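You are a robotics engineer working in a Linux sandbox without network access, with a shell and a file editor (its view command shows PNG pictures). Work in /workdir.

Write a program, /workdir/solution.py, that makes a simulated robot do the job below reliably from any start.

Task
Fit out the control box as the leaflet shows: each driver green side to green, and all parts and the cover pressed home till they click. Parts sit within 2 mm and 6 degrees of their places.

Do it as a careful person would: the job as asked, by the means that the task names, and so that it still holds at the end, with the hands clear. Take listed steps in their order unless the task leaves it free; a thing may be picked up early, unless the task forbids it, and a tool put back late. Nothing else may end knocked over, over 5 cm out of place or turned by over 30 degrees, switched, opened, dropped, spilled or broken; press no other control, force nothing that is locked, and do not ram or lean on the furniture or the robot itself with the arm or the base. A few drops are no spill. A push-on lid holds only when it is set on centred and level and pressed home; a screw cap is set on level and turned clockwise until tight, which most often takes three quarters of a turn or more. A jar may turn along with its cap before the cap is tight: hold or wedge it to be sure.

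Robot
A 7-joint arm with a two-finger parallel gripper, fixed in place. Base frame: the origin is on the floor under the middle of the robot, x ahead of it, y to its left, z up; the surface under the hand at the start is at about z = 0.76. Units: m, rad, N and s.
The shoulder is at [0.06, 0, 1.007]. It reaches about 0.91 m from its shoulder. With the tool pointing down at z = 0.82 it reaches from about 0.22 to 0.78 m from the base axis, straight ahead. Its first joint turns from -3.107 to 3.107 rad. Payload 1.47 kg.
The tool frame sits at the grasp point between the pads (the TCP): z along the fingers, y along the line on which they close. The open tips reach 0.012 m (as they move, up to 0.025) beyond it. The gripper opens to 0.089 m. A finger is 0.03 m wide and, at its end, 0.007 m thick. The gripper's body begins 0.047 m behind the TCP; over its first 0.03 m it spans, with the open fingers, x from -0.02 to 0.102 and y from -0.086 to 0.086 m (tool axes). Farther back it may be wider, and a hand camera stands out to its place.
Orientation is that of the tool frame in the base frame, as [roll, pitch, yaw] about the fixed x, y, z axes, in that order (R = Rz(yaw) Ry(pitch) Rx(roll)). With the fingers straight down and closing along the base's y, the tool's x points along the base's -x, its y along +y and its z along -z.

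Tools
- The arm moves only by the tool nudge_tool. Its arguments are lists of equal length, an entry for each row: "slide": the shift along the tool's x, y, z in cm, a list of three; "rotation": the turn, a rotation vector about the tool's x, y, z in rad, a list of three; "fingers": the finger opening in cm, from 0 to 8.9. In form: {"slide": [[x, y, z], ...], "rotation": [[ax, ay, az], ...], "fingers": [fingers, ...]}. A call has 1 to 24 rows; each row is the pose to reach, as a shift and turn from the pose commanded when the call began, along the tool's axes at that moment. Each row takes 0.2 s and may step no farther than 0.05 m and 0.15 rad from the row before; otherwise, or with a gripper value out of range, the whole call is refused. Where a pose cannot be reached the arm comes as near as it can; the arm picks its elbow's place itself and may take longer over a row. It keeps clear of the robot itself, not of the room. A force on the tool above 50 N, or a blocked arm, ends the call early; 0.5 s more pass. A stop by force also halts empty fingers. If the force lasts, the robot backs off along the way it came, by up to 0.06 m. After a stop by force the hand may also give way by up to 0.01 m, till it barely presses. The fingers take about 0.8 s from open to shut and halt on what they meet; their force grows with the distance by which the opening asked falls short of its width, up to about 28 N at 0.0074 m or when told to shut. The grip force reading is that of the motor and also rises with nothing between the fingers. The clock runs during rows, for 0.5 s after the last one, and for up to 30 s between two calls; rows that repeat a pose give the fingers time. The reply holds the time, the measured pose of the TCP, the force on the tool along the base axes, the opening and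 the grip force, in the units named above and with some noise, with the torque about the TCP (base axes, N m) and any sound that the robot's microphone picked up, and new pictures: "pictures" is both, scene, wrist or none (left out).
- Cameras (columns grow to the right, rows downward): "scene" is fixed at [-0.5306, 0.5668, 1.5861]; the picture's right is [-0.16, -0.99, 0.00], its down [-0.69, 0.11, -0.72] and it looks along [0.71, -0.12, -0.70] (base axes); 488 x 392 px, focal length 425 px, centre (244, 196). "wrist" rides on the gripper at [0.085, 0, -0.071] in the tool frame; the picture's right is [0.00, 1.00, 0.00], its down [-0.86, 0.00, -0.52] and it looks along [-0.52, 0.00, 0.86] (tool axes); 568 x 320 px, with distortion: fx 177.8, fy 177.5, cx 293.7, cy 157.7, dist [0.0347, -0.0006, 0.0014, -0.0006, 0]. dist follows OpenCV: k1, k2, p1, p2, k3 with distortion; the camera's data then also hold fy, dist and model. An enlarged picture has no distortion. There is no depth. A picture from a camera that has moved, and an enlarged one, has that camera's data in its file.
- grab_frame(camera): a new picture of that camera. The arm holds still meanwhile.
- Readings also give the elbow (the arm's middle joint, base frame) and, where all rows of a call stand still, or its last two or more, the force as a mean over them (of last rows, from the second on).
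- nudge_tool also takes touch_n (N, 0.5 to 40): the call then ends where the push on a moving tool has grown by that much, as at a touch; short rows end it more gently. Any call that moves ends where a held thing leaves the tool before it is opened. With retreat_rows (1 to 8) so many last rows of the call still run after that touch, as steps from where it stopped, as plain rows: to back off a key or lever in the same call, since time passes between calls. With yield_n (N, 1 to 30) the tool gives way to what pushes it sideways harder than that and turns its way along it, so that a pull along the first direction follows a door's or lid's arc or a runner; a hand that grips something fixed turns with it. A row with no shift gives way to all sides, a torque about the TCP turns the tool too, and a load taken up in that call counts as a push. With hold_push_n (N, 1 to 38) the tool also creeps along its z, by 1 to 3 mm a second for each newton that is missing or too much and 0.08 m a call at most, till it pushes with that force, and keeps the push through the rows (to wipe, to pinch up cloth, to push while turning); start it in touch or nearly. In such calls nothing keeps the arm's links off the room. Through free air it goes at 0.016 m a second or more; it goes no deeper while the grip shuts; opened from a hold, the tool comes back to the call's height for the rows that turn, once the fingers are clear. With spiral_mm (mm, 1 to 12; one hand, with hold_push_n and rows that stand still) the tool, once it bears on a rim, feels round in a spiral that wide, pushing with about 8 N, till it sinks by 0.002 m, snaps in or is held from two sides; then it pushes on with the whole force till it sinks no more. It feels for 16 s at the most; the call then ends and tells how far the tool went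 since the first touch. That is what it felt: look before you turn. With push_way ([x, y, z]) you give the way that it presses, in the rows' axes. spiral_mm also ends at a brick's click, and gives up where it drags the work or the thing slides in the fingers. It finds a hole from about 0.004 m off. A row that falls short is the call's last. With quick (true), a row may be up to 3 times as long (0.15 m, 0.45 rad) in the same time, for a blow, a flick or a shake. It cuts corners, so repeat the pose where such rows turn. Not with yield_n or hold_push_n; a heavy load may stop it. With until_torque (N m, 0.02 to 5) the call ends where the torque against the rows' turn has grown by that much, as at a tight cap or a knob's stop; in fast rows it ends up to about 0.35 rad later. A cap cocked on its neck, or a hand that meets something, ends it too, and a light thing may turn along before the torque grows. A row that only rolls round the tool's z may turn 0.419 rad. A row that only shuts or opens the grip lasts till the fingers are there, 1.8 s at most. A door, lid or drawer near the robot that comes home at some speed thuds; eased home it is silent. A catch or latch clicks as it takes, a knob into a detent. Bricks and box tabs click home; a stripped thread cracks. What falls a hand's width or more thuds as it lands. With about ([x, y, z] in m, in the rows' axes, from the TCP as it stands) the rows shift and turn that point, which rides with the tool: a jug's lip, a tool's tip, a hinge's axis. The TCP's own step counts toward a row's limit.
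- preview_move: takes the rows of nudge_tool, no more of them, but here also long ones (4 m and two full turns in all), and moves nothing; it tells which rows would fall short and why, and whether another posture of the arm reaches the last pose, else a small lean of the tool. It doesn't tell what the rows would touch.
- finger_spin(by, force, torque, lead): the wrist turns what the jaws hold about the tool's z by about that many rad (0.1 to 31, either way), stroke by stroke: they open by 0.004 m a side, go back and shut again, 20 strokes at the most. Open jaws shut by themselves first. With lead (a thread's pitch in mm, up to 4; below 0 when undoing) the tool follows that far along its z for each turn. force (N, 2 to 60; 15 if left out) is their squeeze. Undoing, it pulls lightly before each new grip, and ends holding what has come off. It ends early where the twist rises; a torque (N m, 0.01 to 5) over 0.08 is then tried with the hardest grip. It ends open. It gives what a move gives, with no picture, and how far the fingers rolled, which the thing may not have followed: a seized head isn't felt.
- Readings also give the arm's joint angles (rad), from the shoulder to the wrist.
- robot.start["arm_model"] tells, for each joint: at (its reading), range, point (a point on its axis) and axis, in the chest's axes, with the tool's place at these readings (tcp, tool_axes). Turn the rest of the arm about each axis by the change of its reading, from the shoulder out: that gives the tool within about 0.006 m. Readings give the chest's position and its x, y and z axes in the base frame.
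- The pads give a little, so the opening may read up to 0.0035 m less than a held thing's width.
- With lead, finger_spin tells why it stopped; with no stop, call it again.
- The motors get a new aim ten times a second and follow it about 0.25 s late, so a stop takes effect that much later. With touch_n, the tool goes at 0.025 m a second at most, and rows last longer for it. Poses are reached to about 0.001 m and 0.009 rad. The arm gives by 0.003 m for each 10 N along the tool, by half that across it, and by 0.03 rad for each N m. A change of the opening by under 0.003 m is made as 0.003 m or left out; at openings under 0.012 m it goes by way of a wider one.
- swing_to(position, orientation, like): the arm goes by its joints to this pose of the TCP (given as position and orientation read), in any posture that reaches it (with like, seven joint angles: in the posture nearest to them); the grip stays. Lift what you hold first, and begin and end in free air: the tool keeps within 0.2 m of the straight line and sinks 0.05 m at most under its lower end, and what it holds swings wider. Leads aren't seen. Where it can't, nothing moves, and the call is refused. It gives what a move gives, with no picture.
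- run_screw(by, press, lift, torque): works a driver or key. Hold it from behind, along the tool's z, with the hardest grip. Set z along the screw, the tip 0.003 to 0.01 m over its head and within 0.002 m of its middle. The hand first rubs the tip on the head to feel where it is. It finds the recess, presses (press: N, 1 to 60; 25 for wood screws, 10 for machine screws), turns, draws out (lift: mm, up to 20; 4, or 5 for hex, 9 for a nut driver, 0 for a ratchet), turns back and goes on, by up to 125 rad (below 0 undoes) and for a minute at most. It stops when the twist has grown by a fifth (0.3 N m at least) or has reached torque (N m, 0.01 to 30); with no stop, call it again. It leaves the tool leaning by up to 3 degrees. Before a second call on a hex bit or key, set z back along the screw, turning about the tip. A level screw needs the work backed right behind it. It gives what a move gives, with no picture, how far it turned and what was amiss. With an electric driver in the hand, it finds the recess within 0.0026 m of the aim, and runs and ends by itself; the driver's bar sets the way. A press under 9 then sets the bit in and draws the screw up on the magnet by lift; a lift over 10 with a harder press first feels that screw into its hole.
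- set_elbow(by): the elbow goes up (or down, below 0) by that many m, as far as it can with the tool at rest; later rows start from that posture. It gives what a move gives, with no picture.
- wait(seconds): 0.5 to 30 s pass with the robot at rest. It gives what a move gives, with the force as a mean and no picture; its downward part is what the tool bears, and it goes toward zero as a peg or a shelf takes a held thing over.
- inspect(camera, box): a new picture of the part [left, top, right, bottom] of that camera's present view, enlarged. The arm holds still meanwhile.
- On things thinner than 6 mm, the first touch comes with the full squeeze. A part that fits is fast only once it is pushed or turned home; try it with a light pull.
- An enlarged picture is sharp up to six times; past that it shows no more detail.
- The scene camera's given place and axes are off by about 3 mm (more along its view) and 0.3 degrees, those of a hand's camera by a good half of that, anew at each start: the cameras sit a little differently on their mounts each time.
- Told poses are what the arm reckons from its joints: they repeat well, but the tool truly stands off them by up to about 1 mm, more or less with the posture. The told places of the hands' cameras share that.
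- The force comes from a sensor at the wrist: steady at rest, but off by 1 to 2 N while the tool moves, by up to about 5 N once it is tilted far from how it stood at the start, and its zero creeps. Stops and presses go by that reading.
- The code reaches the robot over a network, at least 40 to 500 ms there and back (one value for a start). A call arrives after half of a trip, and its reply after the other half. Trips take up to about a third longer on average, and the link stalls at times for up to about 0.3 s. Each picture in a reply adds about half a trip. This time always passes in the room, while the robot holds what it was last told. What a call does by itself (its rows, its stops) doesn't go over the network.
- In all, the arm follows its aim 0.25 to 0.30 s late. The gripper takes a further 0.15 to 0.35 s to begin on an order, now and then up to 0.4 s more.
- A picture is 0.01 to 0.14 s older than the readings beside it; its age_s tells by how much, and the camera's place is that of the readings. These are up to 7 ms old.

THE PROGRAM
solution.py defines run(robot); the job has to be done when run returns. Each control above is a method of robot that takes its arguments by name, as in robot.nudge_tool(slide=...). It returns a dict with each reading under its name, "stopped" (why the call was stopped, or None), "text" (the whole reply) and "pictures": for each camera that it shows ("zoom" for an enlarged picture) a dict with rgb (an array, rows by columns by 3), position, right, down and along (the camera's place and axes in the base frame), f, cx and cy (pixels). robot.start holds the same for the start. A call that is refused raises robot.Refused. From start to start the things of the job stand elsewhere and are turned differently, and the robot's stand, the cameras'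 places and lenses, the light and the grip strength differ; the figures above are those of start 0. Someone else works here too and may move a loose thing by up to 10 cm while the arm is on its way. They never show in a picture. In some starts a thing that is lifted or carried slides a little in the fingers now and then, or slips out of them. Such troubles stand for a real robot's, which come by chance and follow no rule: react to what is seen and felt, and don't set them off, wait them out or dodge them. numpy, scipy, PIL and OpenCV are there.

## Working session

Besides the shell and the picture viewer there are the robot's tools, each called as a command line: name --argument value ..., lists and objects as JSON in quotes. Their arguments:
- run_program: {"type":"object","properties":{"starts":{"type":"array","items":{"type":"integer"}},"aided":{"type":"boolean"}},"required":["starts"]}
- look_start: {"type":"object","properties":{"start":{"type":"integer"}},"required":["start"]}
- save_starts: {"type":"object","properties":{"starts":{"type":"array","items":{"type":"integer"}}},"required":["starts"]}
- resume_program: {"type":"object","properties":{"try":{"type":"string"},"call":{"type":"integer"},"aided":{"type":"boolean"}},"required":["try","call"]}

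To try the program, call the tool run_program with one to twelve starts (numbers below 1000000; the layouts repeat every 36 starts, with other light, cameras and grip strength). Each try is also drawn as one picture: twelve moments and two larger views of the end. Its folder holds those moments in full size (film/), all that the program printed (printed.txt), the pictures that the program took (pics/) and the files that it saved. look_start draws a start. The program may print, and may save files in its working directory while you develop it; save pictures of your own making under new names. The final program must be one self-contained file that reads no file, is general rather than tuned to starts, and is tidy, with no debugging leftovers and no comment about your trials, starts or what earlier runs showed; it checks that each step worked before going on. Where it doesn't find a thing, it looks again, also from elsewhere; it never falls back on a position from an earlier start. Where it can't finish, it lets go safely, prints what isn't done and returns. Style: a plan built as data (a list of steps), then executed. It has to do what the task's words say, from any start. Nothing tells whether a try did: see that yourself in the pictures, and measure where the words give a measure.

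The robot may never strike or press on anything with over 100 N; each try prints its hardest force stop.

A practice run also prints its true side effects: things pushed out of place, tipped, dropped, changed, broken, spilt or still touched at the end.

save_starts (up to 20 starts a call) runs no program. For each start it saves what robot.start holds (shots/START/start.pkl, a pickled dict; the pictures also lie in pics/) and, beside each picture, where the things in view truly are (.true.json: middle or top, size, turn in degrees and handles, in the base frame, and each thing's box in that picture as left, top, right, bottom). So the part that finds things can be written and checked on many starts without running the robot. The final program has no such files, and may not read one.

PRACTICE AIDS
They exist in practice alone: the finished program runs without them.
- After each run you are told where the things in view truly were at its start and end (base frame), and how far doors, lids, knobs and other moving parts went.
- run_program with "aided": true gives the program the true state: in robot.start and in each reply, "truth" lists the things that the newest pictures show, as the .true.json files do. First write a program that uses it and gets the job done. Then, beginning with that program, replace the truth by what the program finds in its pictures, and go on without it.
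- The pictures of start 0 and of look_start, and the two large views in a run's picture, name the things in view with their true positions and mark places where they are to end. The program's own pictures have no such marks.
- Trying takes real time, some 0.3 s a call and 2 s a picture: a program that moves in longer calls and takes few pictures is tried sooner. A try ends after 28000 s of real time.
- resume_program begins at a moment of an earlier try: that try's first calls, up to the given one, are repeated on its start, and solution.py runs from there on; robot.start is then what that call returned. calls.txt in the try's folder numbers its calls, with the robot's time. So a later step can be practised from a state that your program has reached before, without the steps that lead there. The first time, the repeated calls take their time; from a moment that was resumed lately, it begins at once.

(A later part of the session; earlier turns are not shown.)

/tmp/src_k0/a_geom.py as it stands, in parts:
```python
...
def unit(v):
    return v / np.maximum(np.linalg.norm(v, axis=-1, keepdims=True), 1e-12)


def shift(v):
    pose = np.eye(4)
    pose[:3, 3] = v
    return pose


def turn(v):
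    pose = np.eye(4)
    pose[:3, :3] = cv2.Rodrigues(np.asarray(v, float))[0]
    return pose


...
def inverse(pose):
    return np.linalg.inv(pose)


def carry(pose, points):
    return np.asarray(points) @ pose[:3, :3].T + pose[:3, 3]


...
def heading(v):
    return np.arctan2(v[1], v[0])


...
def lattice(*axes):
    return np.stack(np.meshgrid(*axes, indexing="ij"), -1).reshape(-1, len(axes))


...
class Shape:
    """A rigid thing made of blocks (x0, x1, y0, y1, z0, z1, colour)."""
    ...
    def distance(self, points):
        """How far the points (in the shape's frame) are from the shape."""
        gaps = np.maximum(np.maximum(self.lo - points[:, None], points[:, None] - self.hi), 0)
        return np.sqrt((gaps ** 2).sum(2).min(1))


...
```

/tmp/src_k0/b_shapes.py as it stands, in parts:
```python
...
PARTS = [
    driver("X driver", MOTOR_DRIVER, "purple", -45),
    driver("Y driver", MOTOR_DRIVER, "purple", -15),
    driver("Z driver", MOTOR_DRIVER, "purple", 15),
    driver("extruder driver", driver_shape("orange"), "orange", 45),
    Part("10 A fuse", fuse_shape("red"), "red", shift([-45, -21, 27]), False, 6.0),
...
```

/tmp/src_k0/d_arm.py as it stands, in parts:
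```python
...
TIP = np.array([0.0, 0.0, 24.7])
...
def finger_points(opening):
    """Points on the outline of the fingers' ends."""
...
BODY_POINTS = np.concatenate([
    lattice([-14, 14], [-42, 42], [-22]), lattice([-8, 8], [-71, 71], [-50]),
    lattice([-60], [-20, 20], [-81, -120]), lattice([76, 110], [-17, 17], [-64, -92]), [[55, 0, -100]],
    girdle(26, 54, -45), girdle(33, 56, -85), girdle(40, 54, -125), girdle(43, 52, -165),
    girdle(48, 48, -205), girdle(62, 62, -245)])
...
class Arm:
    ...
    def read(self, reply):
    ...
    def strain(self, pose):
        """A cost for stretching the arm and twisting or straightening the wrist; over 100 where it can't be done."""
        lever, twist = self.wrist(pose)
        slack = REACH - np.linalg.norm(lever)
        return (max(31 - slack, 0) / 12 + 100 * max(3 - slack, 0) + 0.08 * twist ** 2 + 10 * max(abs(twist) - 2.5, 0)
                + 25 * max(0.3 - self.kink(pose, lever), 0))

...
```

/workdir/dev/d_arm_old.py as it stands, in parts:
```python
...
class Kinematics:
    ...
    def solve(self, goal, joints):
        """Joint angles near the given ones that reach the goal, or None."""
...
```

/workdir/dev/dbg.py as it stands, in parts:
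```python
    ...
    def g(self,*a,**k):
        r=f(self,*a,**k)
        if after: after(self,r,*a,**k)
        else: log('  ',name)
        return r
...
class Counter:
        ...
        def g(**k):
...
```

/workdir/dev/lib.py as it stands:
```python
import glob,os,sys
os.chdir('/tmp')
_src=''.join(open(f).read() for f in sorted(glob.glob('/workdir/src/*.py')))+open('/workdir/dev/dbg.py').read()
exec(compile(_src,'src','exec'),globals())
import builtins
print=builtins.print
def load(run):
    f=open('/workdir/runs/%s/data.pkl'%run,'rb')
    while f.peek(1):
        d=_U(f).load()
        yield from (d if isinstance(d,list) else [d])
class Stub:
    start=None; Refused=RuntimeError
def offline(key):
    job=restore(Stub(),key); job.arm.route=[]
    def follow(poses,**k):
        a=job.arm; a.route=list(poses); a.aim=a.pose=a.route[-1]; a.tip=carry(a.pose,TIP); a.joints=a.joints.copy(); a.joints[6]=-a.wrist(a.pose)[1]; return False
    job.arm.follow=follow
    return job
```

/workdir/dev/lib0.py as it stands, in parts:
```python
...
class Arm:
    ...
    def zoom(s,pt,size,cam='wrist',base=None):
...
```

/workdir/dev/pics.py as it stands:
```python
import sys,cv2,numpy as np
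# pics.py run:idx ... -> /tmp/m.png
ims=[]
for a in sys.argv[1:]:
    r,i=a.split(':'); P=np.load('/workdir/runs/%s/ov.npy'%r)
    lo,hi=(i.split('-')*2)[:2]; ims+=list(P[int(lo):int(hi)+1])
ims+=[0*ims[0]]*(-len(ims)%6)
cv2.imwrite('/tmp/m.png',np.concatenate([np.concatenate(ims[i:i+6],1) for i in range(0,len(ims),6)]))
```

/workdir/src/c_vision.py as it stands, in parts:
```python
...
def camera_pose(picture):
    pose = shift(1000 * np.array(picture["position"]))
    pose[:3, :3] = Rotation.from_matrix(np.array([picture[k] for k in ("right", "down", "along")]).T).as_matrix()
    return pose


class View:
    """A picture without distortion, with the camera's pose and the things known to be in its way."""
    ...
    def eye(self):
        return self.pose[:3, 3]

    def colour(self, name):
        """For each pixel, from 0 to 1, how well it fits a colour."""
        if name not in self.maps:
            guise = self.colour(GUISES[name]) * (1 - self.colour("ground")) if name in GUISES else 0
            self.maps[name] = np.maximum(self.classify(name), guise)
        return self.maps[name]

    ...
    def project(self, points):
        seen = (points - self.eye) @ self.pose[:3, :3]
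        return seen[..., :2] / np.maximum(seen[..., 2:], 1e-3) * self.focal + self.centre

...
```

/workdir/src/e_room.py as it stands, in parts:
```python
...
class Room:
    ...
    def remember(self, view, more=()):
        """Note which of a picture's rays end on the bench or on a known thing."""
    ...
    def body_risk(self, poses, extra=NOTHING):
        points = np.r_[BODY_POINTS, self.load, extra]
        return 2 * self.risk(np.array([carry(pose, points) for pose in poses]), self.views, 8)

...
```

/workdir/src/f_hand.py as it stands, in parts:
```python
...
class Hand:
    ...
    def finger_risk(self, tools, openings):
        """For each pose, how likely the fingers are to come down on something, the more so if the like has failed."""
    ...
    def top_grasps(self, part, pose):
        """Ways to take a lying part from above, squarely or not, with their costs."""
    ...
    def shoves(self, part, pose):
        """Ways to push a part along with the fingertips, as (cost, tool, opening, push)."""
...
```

View /tmp/m.png

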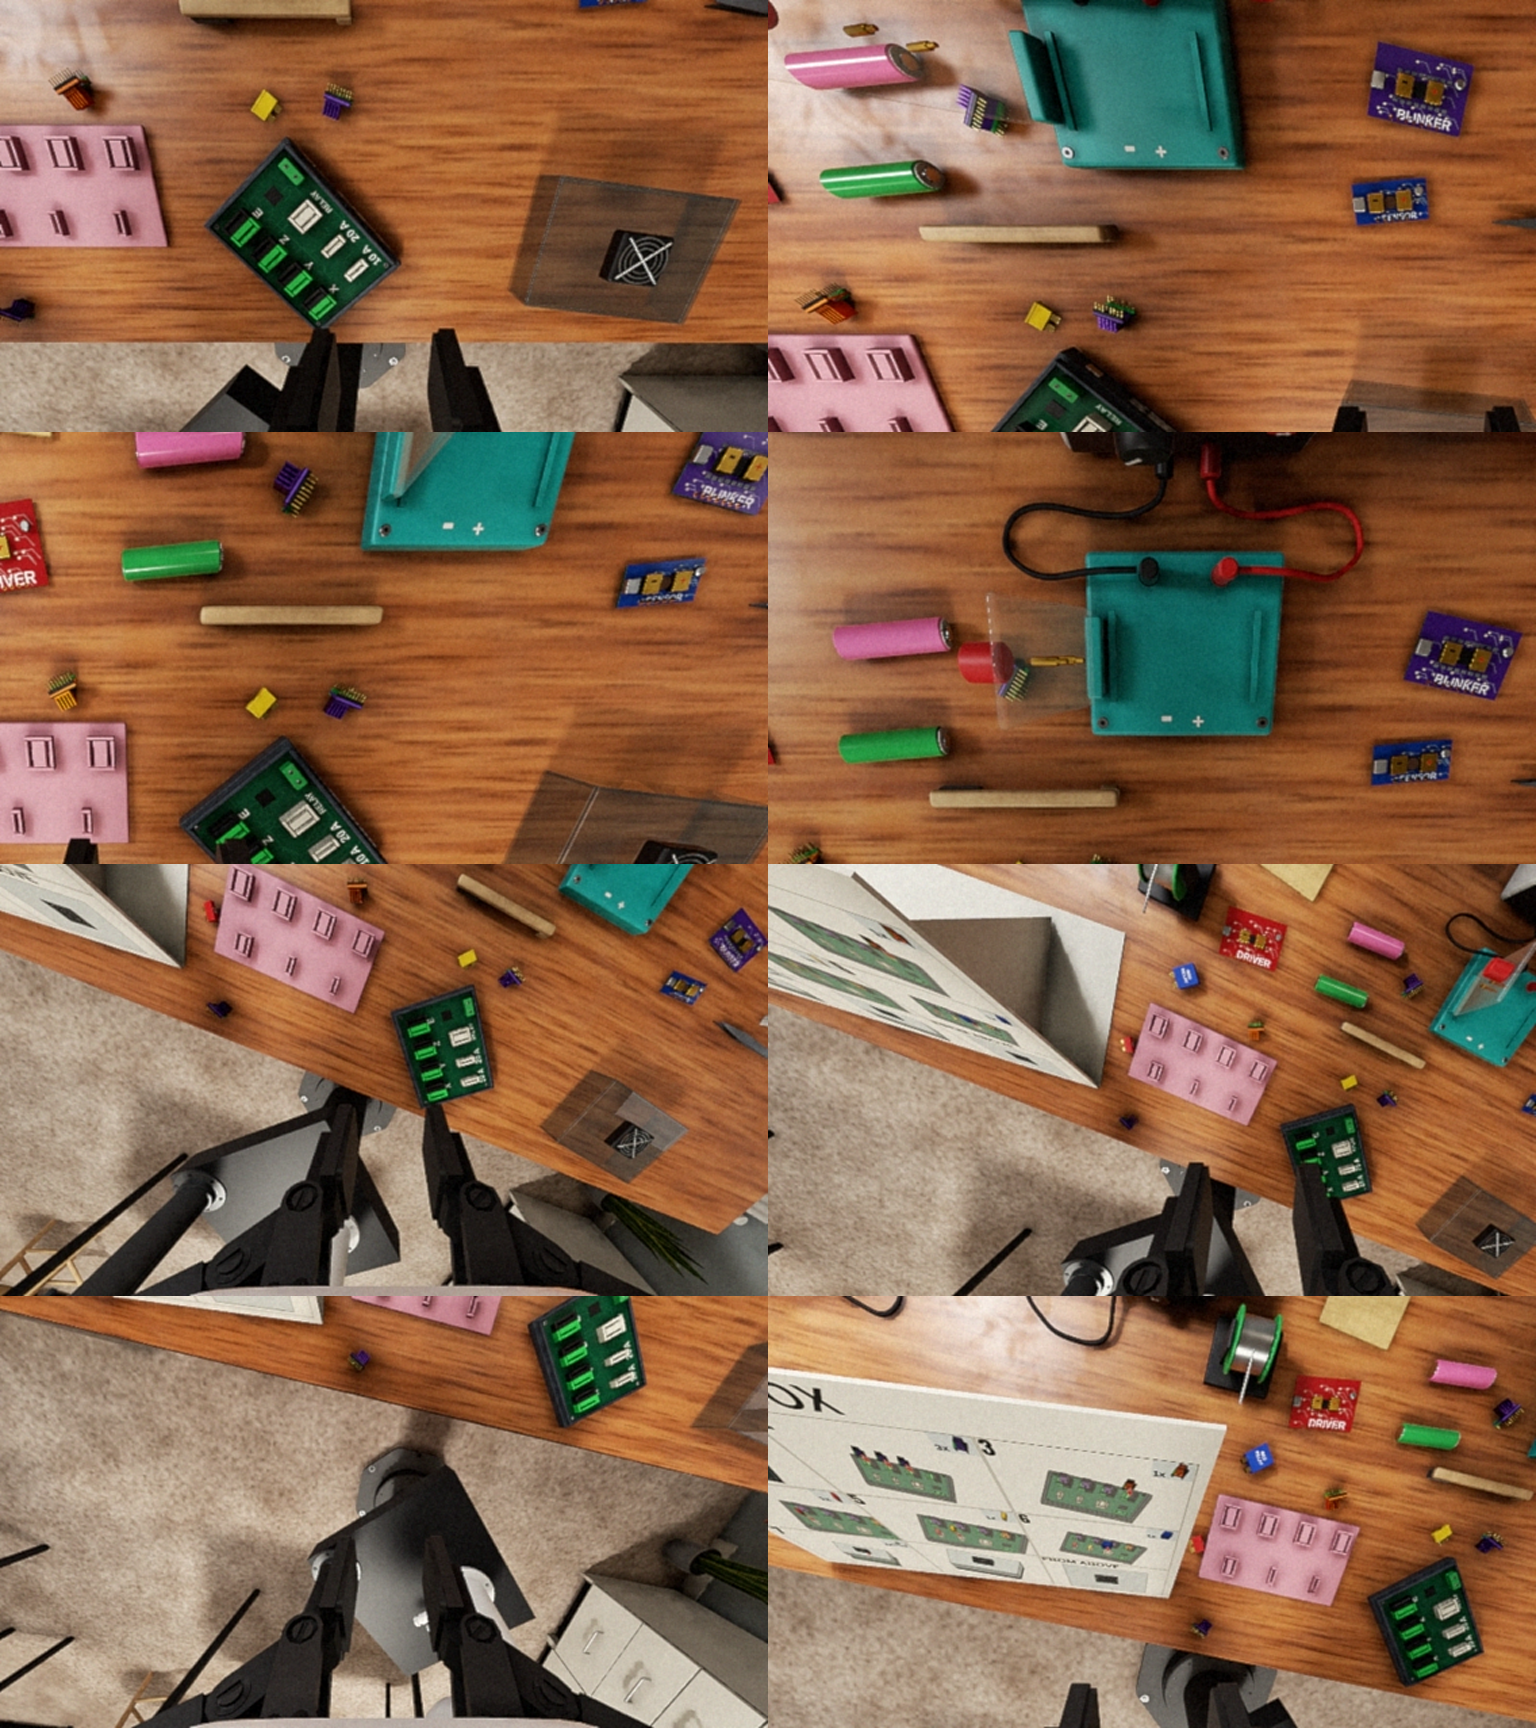

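```bash
cd /workdir && cat > dev/wire.py <<'E'
exec(open('/workdir/dev/lib.py').read())
def wire(v,things,scale=1.5,crop=None):
    im=cv2.resize((v.rgb[...,::-1]*255).clip(0,255).astype(np.uint8),None,fx=scale,fy=scale,interpolation=cv2.INTER_CUBIC)
    for sh,p in things:
        for lo,hi in zip(sh.lo,sh.hi):
            C=lattice(*zip(lo,hi)); W=carry(p,C)
            for i in range(8):
                for j in (1,2,4):
                    if i&j==0:
                        L=np.linspace(W[i],W[i|j],30); L=L[((L-v.eye)@v.pose[:3,2])>20]
                        if len(L)>1: cv2.polylines(im,[np.int32((v.project(L)+.5)*scale*4)],False,(255,255,0),1,cv2.LINE_AA,2)
    return im
def mosaic(ims,n,size):
    ims=[cv2.resize(i,size,interpolation=cv2.INTER_AREA) for i in ims]; ims+=[0*ims[0]]*(-len(ims)%n)
    cv2.imwrite('/tmp/m.png',np.concatenate([np.concatenate(ims[i:i+n],1) for i in range(0,len(ims),n)]))
E
cat > /tmp/t1.py <<'E'
exec(open('/workdir/dev/wire.py').read())
d=next(load('058_start27')); V=d['views']; e=d['edge']
cr=shift([611,386,760])@turn(np.pi/4*Z)
B=Shape([(-50,50,-55,55,0,14,'teal'),(-26,16,46,53,14,38,'teal')],5)
L=Shape([(-26,26,-1.5,1.5,0,88,'c'),(-8,8,1.5,18,66,82,'c')],50)
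lp=cr@shift([-5,49,36])@turn(-np.radians(15)*X)
def ray(v,px): return unit(np.array([*((np.array(px)-v.centre)/v.focal),1])@v.pose[:3,:3].T)
def tri(*obs):
    A=np.zeros((3,3));b=np.zeros(3)
    for k,px in obs:
        r=ray(V[k],np.array(px)*568/768-.5); M=np.eye(3)-np.outer(r,r); A+=M; b+=M@V[k].eye
    return np.linalg.solve(A,b)
lf=shift([4,679,760])@turn(np.radians(51)*Z)
for n,o in dict(front=((9,(185,102)),(11,(331,222)),(15,(401,301))),back=((11,(357,68)),),top=((15,(458,130)),(11,(85,10)))).items():
    if len(o)>1: p=tri(*o)
    else: r=ray(V[o[0][0]],np.array(o[0][1])*568/768-.5); p=V[o[0][0]].eye+r*(762-V[o[0][0]].eye[2])/r[2]
    print(n,p,carry(inverse(lf),p))
BS=Shape([(-96,96,-210,210,0,2,'white')],20); S=Shape([(-1.5,1.5,-210,210,0,297,'white')],20)
th=[(B,cr),(L,lp),(BS,lf),(S,lf@shift([-96,0,0])@turn(np.radians(27)*Y))]
mosaic([wire(V[k],th) for k in (7,5,3,9,11,15)],2,(852,480))
E
python3 /tmp/t1.py
```

```text
front [108.16 473.66 763.57] [ -94.03 -210.17    3.57]
back [227.53 622.91 762.  ] [  97.08 -209.01    2.  ]
top [ 202.2   589.83 1024.63] [  55.43 -210.15  264.63]
```

View /tmp/m.png

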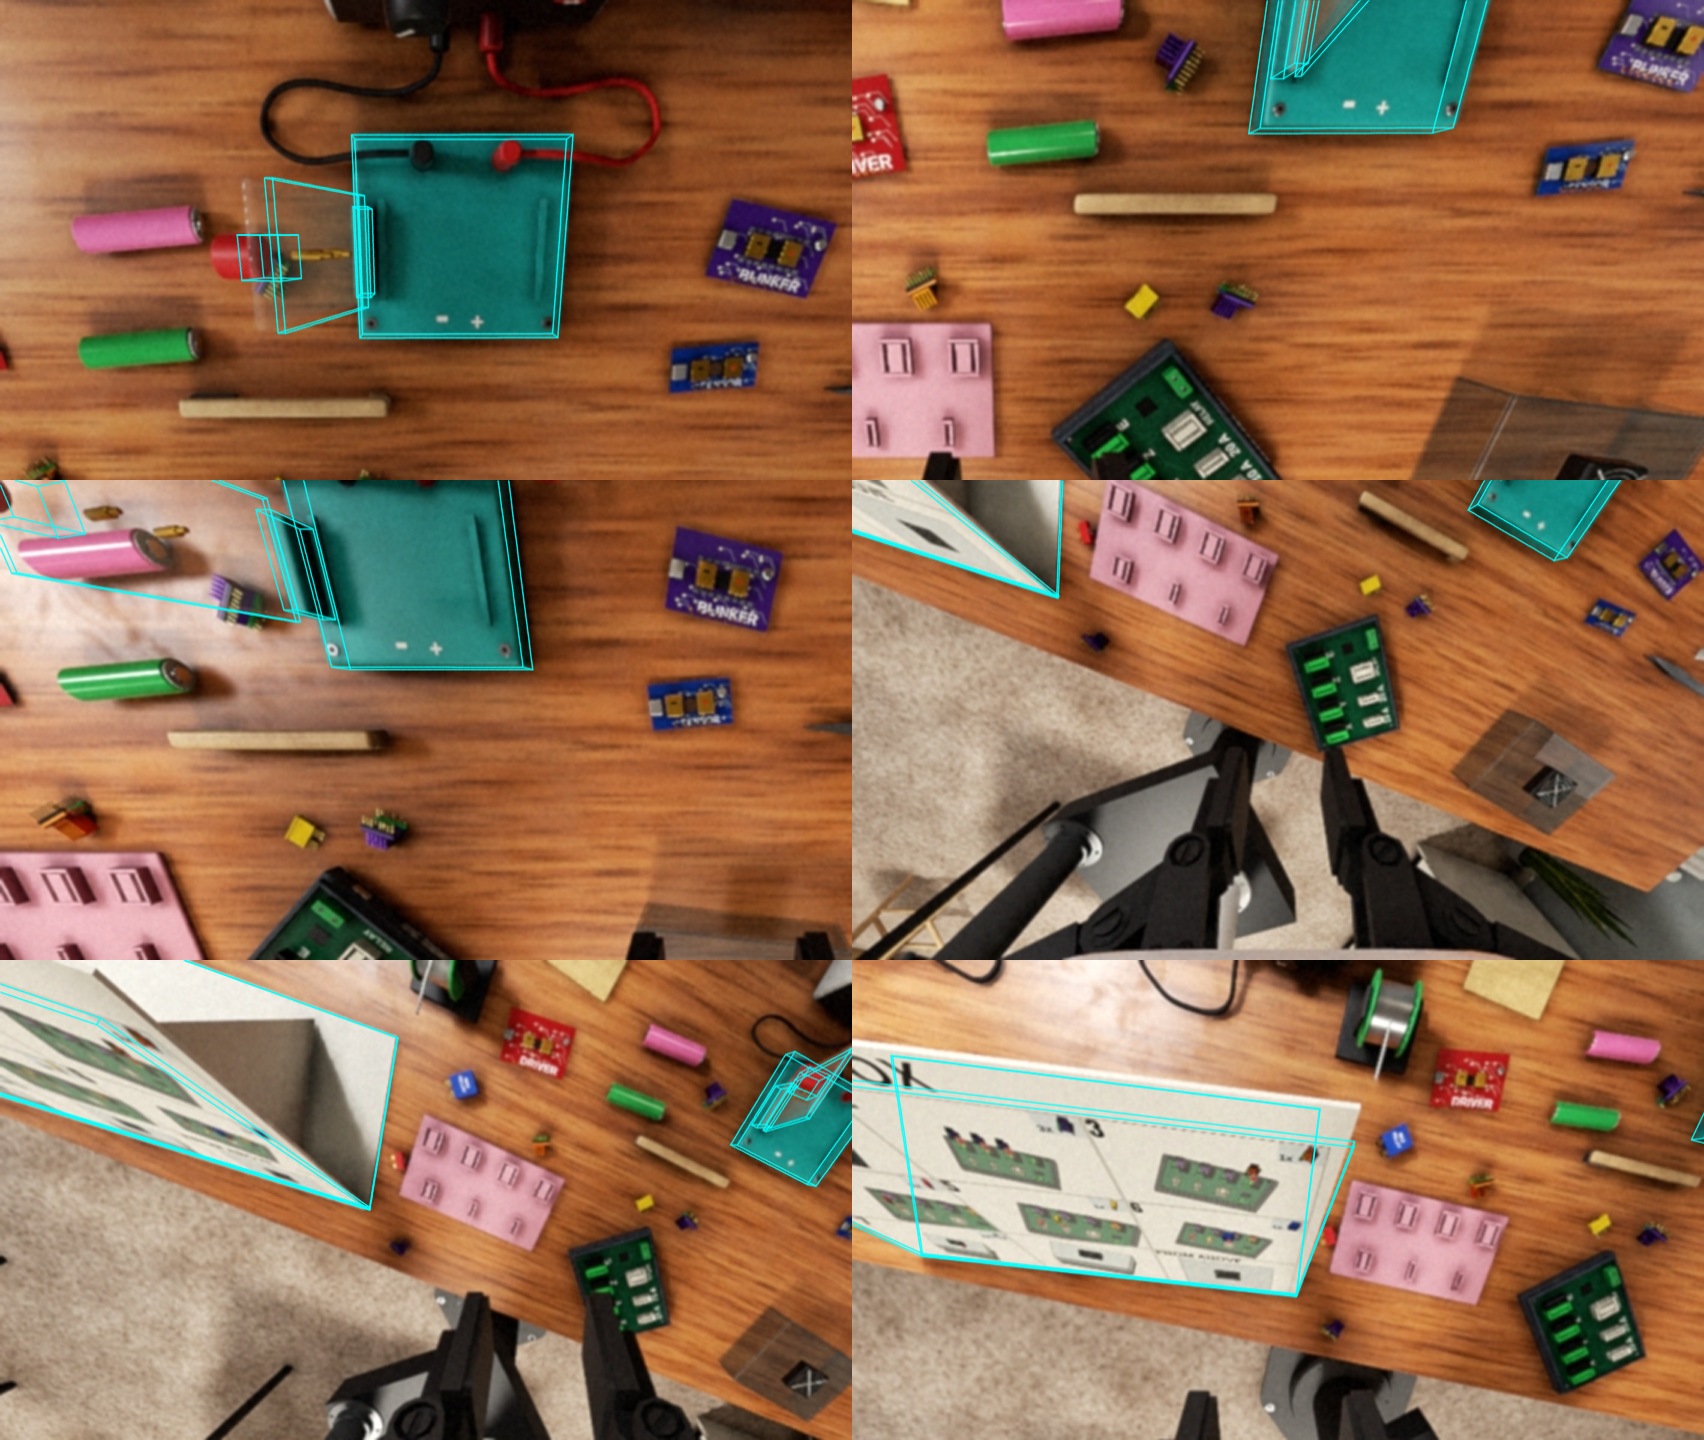

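```bash
cd /workdir && cat > /tmp/t2.py <<'E'
exec(open('/workdir/dev/wire.py').read())
ST=Shape([(-96,96,-210,210,0,3,'white')]+[(-96+3*k,-96+3*k+4,-210,210,5.2*k,5.2*k+7,'white') for k in range(51)],500)
recs=[d for d in load('056_start27') if d['kind']=='pose' and d['shape'] is PARTS[4].shape]
def clr(tool,lf,opening=25):
    P=np.r_[BODY_POINTS,finger_points(opening)]
    d=ST.distance(carry(inverse(lf)@tool,P)); return round(d.min(),1),P[d.argmin()].round(0)
for key,k in (('59187_514',0),('59187_655',None),('59187_671',None)):
    job=offline(key); room,hand,arm=job.room,job.hand,job.arm
    d=recs[0] if k==0 else recs[5 if key.endswith('655') else 6]
    t=[t for t in d['truth'] if 'leaflet' in t['name']]
    lf=shift([4,679,760])@turn(np.radians(51)*Z) if k==0 else shift([17,699,760])@turn(np.radians(51)*Z)
    print(key,d['result'][1][:3,3],t,len(room.views))
    pose=d['result'][1]
    hand.fresh=[room.remember(v,[(PARTS[4].shape,pose)]) for v in d['views']]
    for tool in hand.failed: print(' failed',carry(tool,TIP).round(0),tool[:3,2].round(2),clr(tool,lf),clr(shift(32*Z)@tool,lf),room.body_risk([tool,shift(32*Z)@tool]))
    opts=[o for o in hand.top_grasps(PARTS[4],pose) if arm.strain(o[0].tool)<100]
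    T=np.array([g.tool for g,c in opts]); C=np.array([c for g,c in opts]); FR=hand.finger_risk(T,[g.opening for g,c in opts]); BR=room.body_risk(T)
    for i in np.argsort(C+FR+BR)[:6]: print('  g %.1f %.1f %.1f'%(C[i],FR[i],BR[i]),T[i][:3,2].round(2),'cam %.1f'%heading(T[i][:3,0]),clr(T[i],lf),clr(shift(32*Z)@T[i],lf))
    opts=[o for o in hand.shoves(PARTS[4],pose) if arm.strain(o[1])<100]
    C,T,O,P=map(np.array,zip(*opts)); FR=hand.finger_risk(T,O); BR=room.body_risk(T); ER=room.body_risk([shift(p)@t for p,t in zip(P,T)])
    for i in np.argsort(C+FR+BR+ER)[:8]: print('  s %.1f %.1f %.1f %.1f'%(C[i],FR[i],BR[i],ER[i]),P[i].round(0),O[i],T[i][:3,2].round(2),'cam %.1f'%heading(T[i][:3,0]),clr(T[i],lf,O[i]),clr(shift(32*Z)@T[i],lf,O[i]))
E
python3 /tmp/t2.py; python3 dev/pics.py 056_start27:33-41
```

```text
59187_514 [166.58 509.76 761.88] [] 10
  g 14.3 0.6 0.0 [-0.39  0.21 -0.9 ] cam -0.7 (np.float64(10.4), array([-11., -20.,  25.])) (np.float64(6.4), array([-60., -20., -81.]))
  g 13.7 1.4 0.0 [-0.49  0.29 -0.82] cam -0.7 (np.float64(15.8), array([-11., -20.,  25.])) (np.float64(16.5), array([-15.,  20.,  25.]))
  g 12.8 0.3 2.8 [-0.58  0.36 -0.73] cam 2.5 (np.float64(3.2), array([110.,  17., -64.])) (np.float64(6.5), array([110.,  17., -64.]))
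  g 13.8 0.3 2.8 [-0.58  0.36 -0.73] cam 2.5 (np.float64(3.2), array([110.,  17., -64.])) (np.float64(6.4), array([110.,  17., -64.]))
  g 12.1 1.3 6.0 [-0.27  0.12 -0.95] cam -0.6 (np.float64(0.7), array([ -60.,  -20., -120.])) (np.float64(0.7), array([-60., -20., -81.]))
  g 13.0 1.2 6.0 [-0.27  0.12 -0.95] cam -0.6 (np.float64(0.7), array([ -60.,  -20., -120.])) (np.float64(0.8), array([-60., -20., -81.]))
  s 27.2 0.6 0.0 2.0 [-23. -23.   0.] 0 [-0.21  0.21 -0.96] cam -0.8 (np.float64(1.1), array([-60.,  20., -81.])) (np.float64(13.0), array([-60.,  20., -81.]))
  s 30.2 0.6 0.0 0.8 [-41. -41.   0.] 0 [-0.21  0.21 -0.96] cam -0.8 (np.float64(1.1), array([-60.,  20., -81.])) (np.float64(13.0), array([-60.,  20., -81.]))
  s 30.0 0.8 0.0 2.0 [-28. -16.   0.] 0 [-0.15  0.26 -0.96] cam -1.0 (np.float64(4.2), array([-60.,  20., -81.])) (np.float64(8.0), array([-60.,  20., -81.]))
  s 25.9 1.2 2.0 4.0 [-23. -23.   0.] 0 [-0.21  0.21 -0.96] cam -0.8 (np.float64(0.0), array([-60.,  20., -81.])) (np.float64(12.6), array([-60.,  20., -81.]))
  s 30.3 0.6 2.5 0.0 [-29. -50.   0.] 0 [-0.26  0.15 -0.96] cam -0.5 (np.float64(3.6), array([-60.,  20., -81.])) (np.float64(6.6), array([ -60.,  -20., -120.]))
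  s 28.7 0.6 2.5 2.0 [-16. -28.   0.] 0 [-0.26  0.15 -0.96] cam -0.5 (np.float64(3.6), array([-60.,  20., -81.])) (np.float64(6.6), array([ -60.,  -20., -120.]))
  s 28.7 0.1 2.0 3.1 [-28. -16.   0.] 0 [-0.15  0.26 -0.96] cam -1.0 (np.float64(3.3), array([-60.,  20., -81.])) (np.float64(5.8), array([-60.,  20., -81.]))
  s 32.6 0.6 0.0 0.8 [-12. -12.   0.] 0 [-0.21  0.21 -0.96] cam -0.8 (np.float64(1.1), array([-60.,  20., -81.])) (np.float64(13.0), array([-60.,  20., -81.]))
59187_655 [150.71 505.97 761.93] [] 6
 failed [163. 528. 771.] [ 0.34  0.59 -0.73] (np.float64(0.0), array([-15., -16.,  25.])) (np.float64(0.0), array([  0., -28.,   0.])) [8.   7.45]
 failed [166. 520. 765.] [-0.21  0.21 -0.96] (np.float64(0.1), array([-60., -20., -81.])) (np.float64(4.9), array([-15.,  20.,  14.])) [2.41 2.  ]
 failed [169. 525. 771.] [ 0.34  0.59 -0.73] (np.float64(0.1), array([-15., -20.,  25.])) (np.float64(0.0), array([  0., -28.,   0.])) [8. 8.]
  g 9.5 11.0 0.0 [-0.46  0.32 -0.83] cam -0.6 (np.float64(2.3), array([-15.,  16.,  25.])) (np.float64(7.7), array([-15.,  12.,  25.]))
  g 12.6 8.8 0.0 [-0.32  0.46 -0.83] cam -1.0 (np.float64(0.0), array([-15.,  20.,  14.])) (np.float64(0.0), array([-11.,  12.,  25.]))
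  g 10.7 11.1 0.0 [-0.46  0.32 -0.83] cam -0.6 (np.float64(2.3), array([-15.,  16.,  25.])) (np.float64(7.7), array([-15.,  12.,  25.]))
  g 6.3 8.0 8.0 [-0.09  0.12 -0.99] cam -1.0 (np.float64(0.1), array([-60., -20., -81.])) (np.float64(0.0), array([-15.,  12.,  25.]))
  g 7.8 12.6 2.0 [-0.36  0.25 -0.9 ] cam -0.6 (np.float64(1.4), array([-15.,  20.,  25.])) (np.float64(5.0), array([-15.,  12.,  25.]))
  g 9.1 12.2 2.0 [-0.36  0.25 -0.9 ] cam -0.6 (np.float64(1.4), array([-15.,  20.,  25.])) (np.float64(5.0), array([-15.,  12.,  25.]))
  s 26.1 1.5 2.0 2.0 [15.  9.  0.] 9 [-0.15  0.26 -0.96] cam -1.0 (np.float64(0.0), array([-15.,   8.,  25.])) (np.float64(0.0), array([-15.,  -8.,  25.]))
  s 26.0 1.8 0.0 4.0 [12. 12.  0.] 9 [-0.21  0.21 -0.96] cam -0.8 (np.float64(0.0), array([-15.,   4.,  25.])) (np.float64(0.8), array([-15., -12.,  25.]))
  s 28.9 1.1 0.0 2.0 [ 9. 15.  0.] 9 [-0.34  0.19 -0.92] cam 2.6 (np.float64(0.0), array([15.,  4., 25.])) (np.float64(6.3), array([11., 12., 25.]))
  s 24.7 3.7 2.0 2.0 [17.  5.  0.] 9 [-0.08  0.29 -0.96] cam -1.3 (np.float64(0.0), array([-8., 12., 25.])) (np.float64(0.0), array([-15.,  -4.,  25.]))
  s 26.5 1.0 2.0 2.9 [15.  9.  0.] 0 [-0.15  0.26 -0.96] cam -1.0 (np.float64(0.0), array([-15.,   8.,  14.])) (np.float64(0.0), array([-15.,  -4.,  25.]))
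  s 27.3 1.2 0.0 4.0 [12. 12.  0.] 9 [-0.21  0.21 -0.96] cam -0.8 (np.float64(0.0), array([-15.,   4.,  25.])) (np.float64(1.2), array([-15., -12.,  25.]))
  s 24.8 2.1 2.0 4.0 [15.  9.  0.] 9 [-0.15  0.26 -0.96] cam -1.0 (np.float64(0.0), array([-15.,  12.,  25.])) (np.float64(0.0), array([-15.,  -8.,  25.]))
  s 27.3 1.7 0.0 4.0 [12. 12.  0.] 9 [-0.21  0.21 -0.96] cam -0.8 (np.float64(0.0), array([-15.,   4.,  25.])) (np.float64(0.4), array([-15., -12.,  25.]))
59187_671 [150.68 505.8  761.89] [] 7
 failed [163. 528. 771.] [ 0.34  0.59 -0.73] (np.float64(0.0), array([-15., -16.,  25.])) (np.float64(0.0), array([  0., -28.,   0.])) [8.   7.45]
 failed [166. 520. 765.] [-0.21  0.21 -0.96] (np.float64(0.1), array([-60., -20., -81.])) (np.float64(4.9), array([-15.,  20.,  14.])) [2.41 2.  ]
 failed [169. 525. 771.] [ 0.34  0.59 -0.73] (np.float64(0.1), array([-15., -20.,  25.])) (np.float64(0.0), array([  0., -28.,   0.])) [8. 8.]
 failed [149. 507. 769.] [-0.46  0.32 -0.83] (np.float64(2.3), array([-15.,  16.,  25.])) (np.float64(7.7), array([-15.,  12.,  25.])) [0. 0.]
  g 6.4 9.1 8.0 [-0.09  0.12 -0.99] cam -1.0 (np.float64(0.1), array([-60., -20., -81.])) (np.float64(0.0), array([-15.,  12.,  25.]))
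  g 12.7 11.2 0.0 [-0.32  0.46 -0.83] cam -1.0 (np.float64(0.0), array([-15.,  20.,  14.])) (np.float64(0.0), array([-11.,  12.,  25.]))
  g 7.5 8.8 8.0 [-0.09  0.12 -0.99] cam -1.0 (np.float64(0.1), array([-60., -20., -81.])) (np.float64(0.0), array([-15.,  16.,  25.]))
  g 7.6 9.1 8.0 [-0.09  0.12 -0.99] cam -1.0 (np.float64(0.1), array([-60., -20., -81.])) (np.float64(0.0), array([-15.,  12.,  25.]))
  g 11.6 11.7 1.8 [-0.25  0.36 -0.9 ] cam -1.0 (np.float64(0.2), array([-10.,  20.,  14.])) (np.float64(0.0), array([-15.,  12.,  25.]))
  g 9.6 15.6 0.0 [-0.46  0.32 -0.83] cam -0.6 (np.float64(2.4), array([-15.,  16.,  25.])) (np.float64(7.8), array([-15.,  12.,  25.]))
  s 15.2 8.2 4.0 0.0 [-85. -23.   0.] 0 [-0.08  0.29 -0.96] cam -1.3 (np.float64(5.7), array([-14.,  42., -22.])) (np.float64(10.0), array([-15.,  15.,   0.]))
  s 11.6 12.2 2.0 2.0 [-50. -29.   0.] 0 [-0.15  0.26 -0.96] cam -1.0 (np.float64(7.7), array([-60., -20., -81.])) (np.float64(8.3), array([-60., -20., -81.]))
  s 25.3 1.1 2.0 2.0 [15.  9.  0.] 9 [-0.15  0.26 -0.96] cam -1.0 (np.float64(0.0), array([-15.,   8.,  25.])) (np.float64(0.0), array([-15.,  -8.,  25.]))
  s 24.2 2.5 0.0 4.0 [12. 12.  0.] 9 [-0.21  0.21 -0.96] cam -0.8 (np.float64(0.0), array([-15.,   4.,  25.])) (np.float64(1.0), array([-15., -12.,  25.]))
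  s 25.7 0.6 2.0 2.6 [15.  9.  0.] 0 [-0.15  0.26 -0.96] cam -1.0 (np.float64(0.0), array([-15.,   8.,  14.])) (np.float64(0.0), array([-15.,  -4.,  25.]))
  s 9.2 16.2 6.0 0.0 [-41. -41.   0.] 9 [ 0.48  0.48 -0.73] cam 0.8 (np.float64(0.0), array([-14., -42., -22.])) (np.float64(2.9), array([-15., -20.,   0.]))
  s 24.0 1.7 2.0 4.0 [15.  9.  0.] 9 [-0.15  0.26 -0.96] cam -1.0 (np.float64(0.0), array([-15.,  12.,  25.])) (np.float64(0.0), array([-15.,  -8.,  25.]))
  s 24.7 3.2 2.0 2.0 [17.  5.  0.] 9 [-0.08  0.29 -0.96] cam -1.3 (np.float64(0.0), array([-8., 12., 25.])) (np.float64(0.0), array([-15.,  -4.,  25.]))
```

View /tmp/m.png

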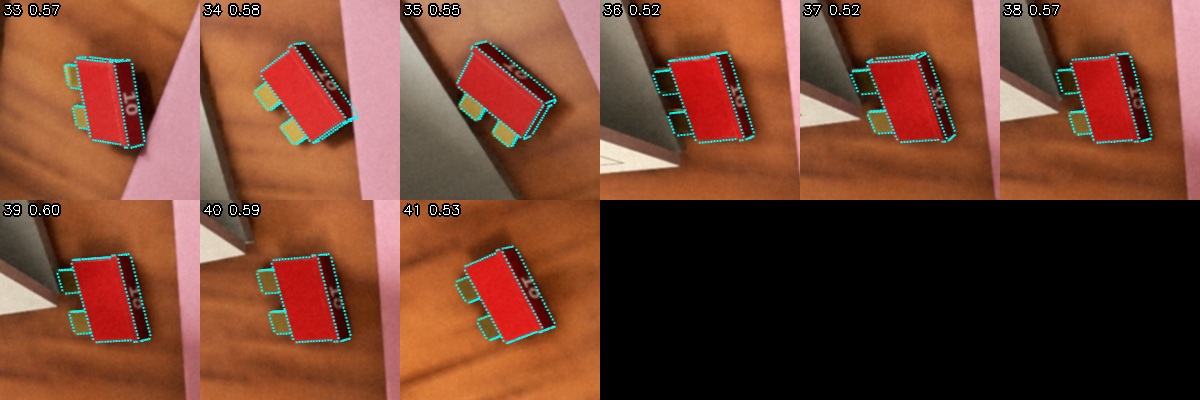

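```bash
cd /workdir && cat > dev/ov.py <<'E'
exec(open('/workdir/dev/wire.py').read())
import json
def pics(run,n=12):
    fs=sorted(glob.glob('/workdir/runs/%s/pics/*zoom.png'%run),key=lambda f:int(f.split('/')[-1].split('_')[0]))[:n]
    out=[]
    for f in fs:
        p=json.load(open(f[:-3]+'json')); p['rgb']=cv2.imread(f)[...,::-1].copy(); out.append(p)
    return out
def views_of(run,n=12):
    P=pics(run,n); v=View(P[0],camera_pose(P[0]),np.eye(4),1.); g=0.66/np.median(v.brightness[v.colour('tan')>.5])
    return [View(p,camera_pose(p),np.eye(4),g) for p in P[1:]]
RUNS=[r.split('/')[-1] for r in sorted(glob.glob('/workdir/runs/0[45]*')) if glob.glob(r+'/pics/00[5-9]_zoom.png') and len(glob.glob(r+'/pics/*zoom.png'))>12]
E
cat > /tmp/t3.py <<'E'
exec(open('/workdir/dev/ov.py').read())
print(len(RUNS),RUNS)
seen={}
for r in RUNS: seen[int(r.split('start')[1])%36]=r
print(sorted(seen))
ims=[]
for k in sorted(seen):
    v=views_of(seen[k],2)[0]; im=wire(v,[],1); cv2.putText(im,seen[k],(3,15),0,.5,(255,255,0),1); ims.append(im)
mosaic(ims[:28],4,(480,270))
E
python3 /tmp/t3.py
```

```text
57 ['041_start44', '041_start49', '041_start50', '041_start52', '041_start53', '041_start55', '042_start40', '042_start42', '042_start43', '042_start47', '042_start73', '042_start75', '043_start20', '043_start21', '043_start22', '043_start23', '043_start24', '043_start25', '045_start23', '045_start56', '045_start57', '045_start58', '045_start59', '045_start60', '048_start109', '048_start111', '048_start113', '048_start115', '048_start117', '048_start119', '048_start121', '048_start123', '048_start126', '048_start127', '048_start131', '048_start95', '049_start115', '049_start123', '050_start108', '050_start110', '050_start112', '050_start117', '050_start127', '050_start23', '052_start108',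 '052_start150', '052_start157', '052_start162', '052_start166', '052_start168', '055_start26', '055_start27', '055_start28', '055_start29', '055_start30', '056_start27', '056_start63']
[0, 1, 2, 3, 4, 5, 6, 7, 8, 9, 11, 13, 14, 15, 16, 17, 18, 19, 20, 21, 22, 23, 24, 25, 26, 27, 28, 29, 30]
```

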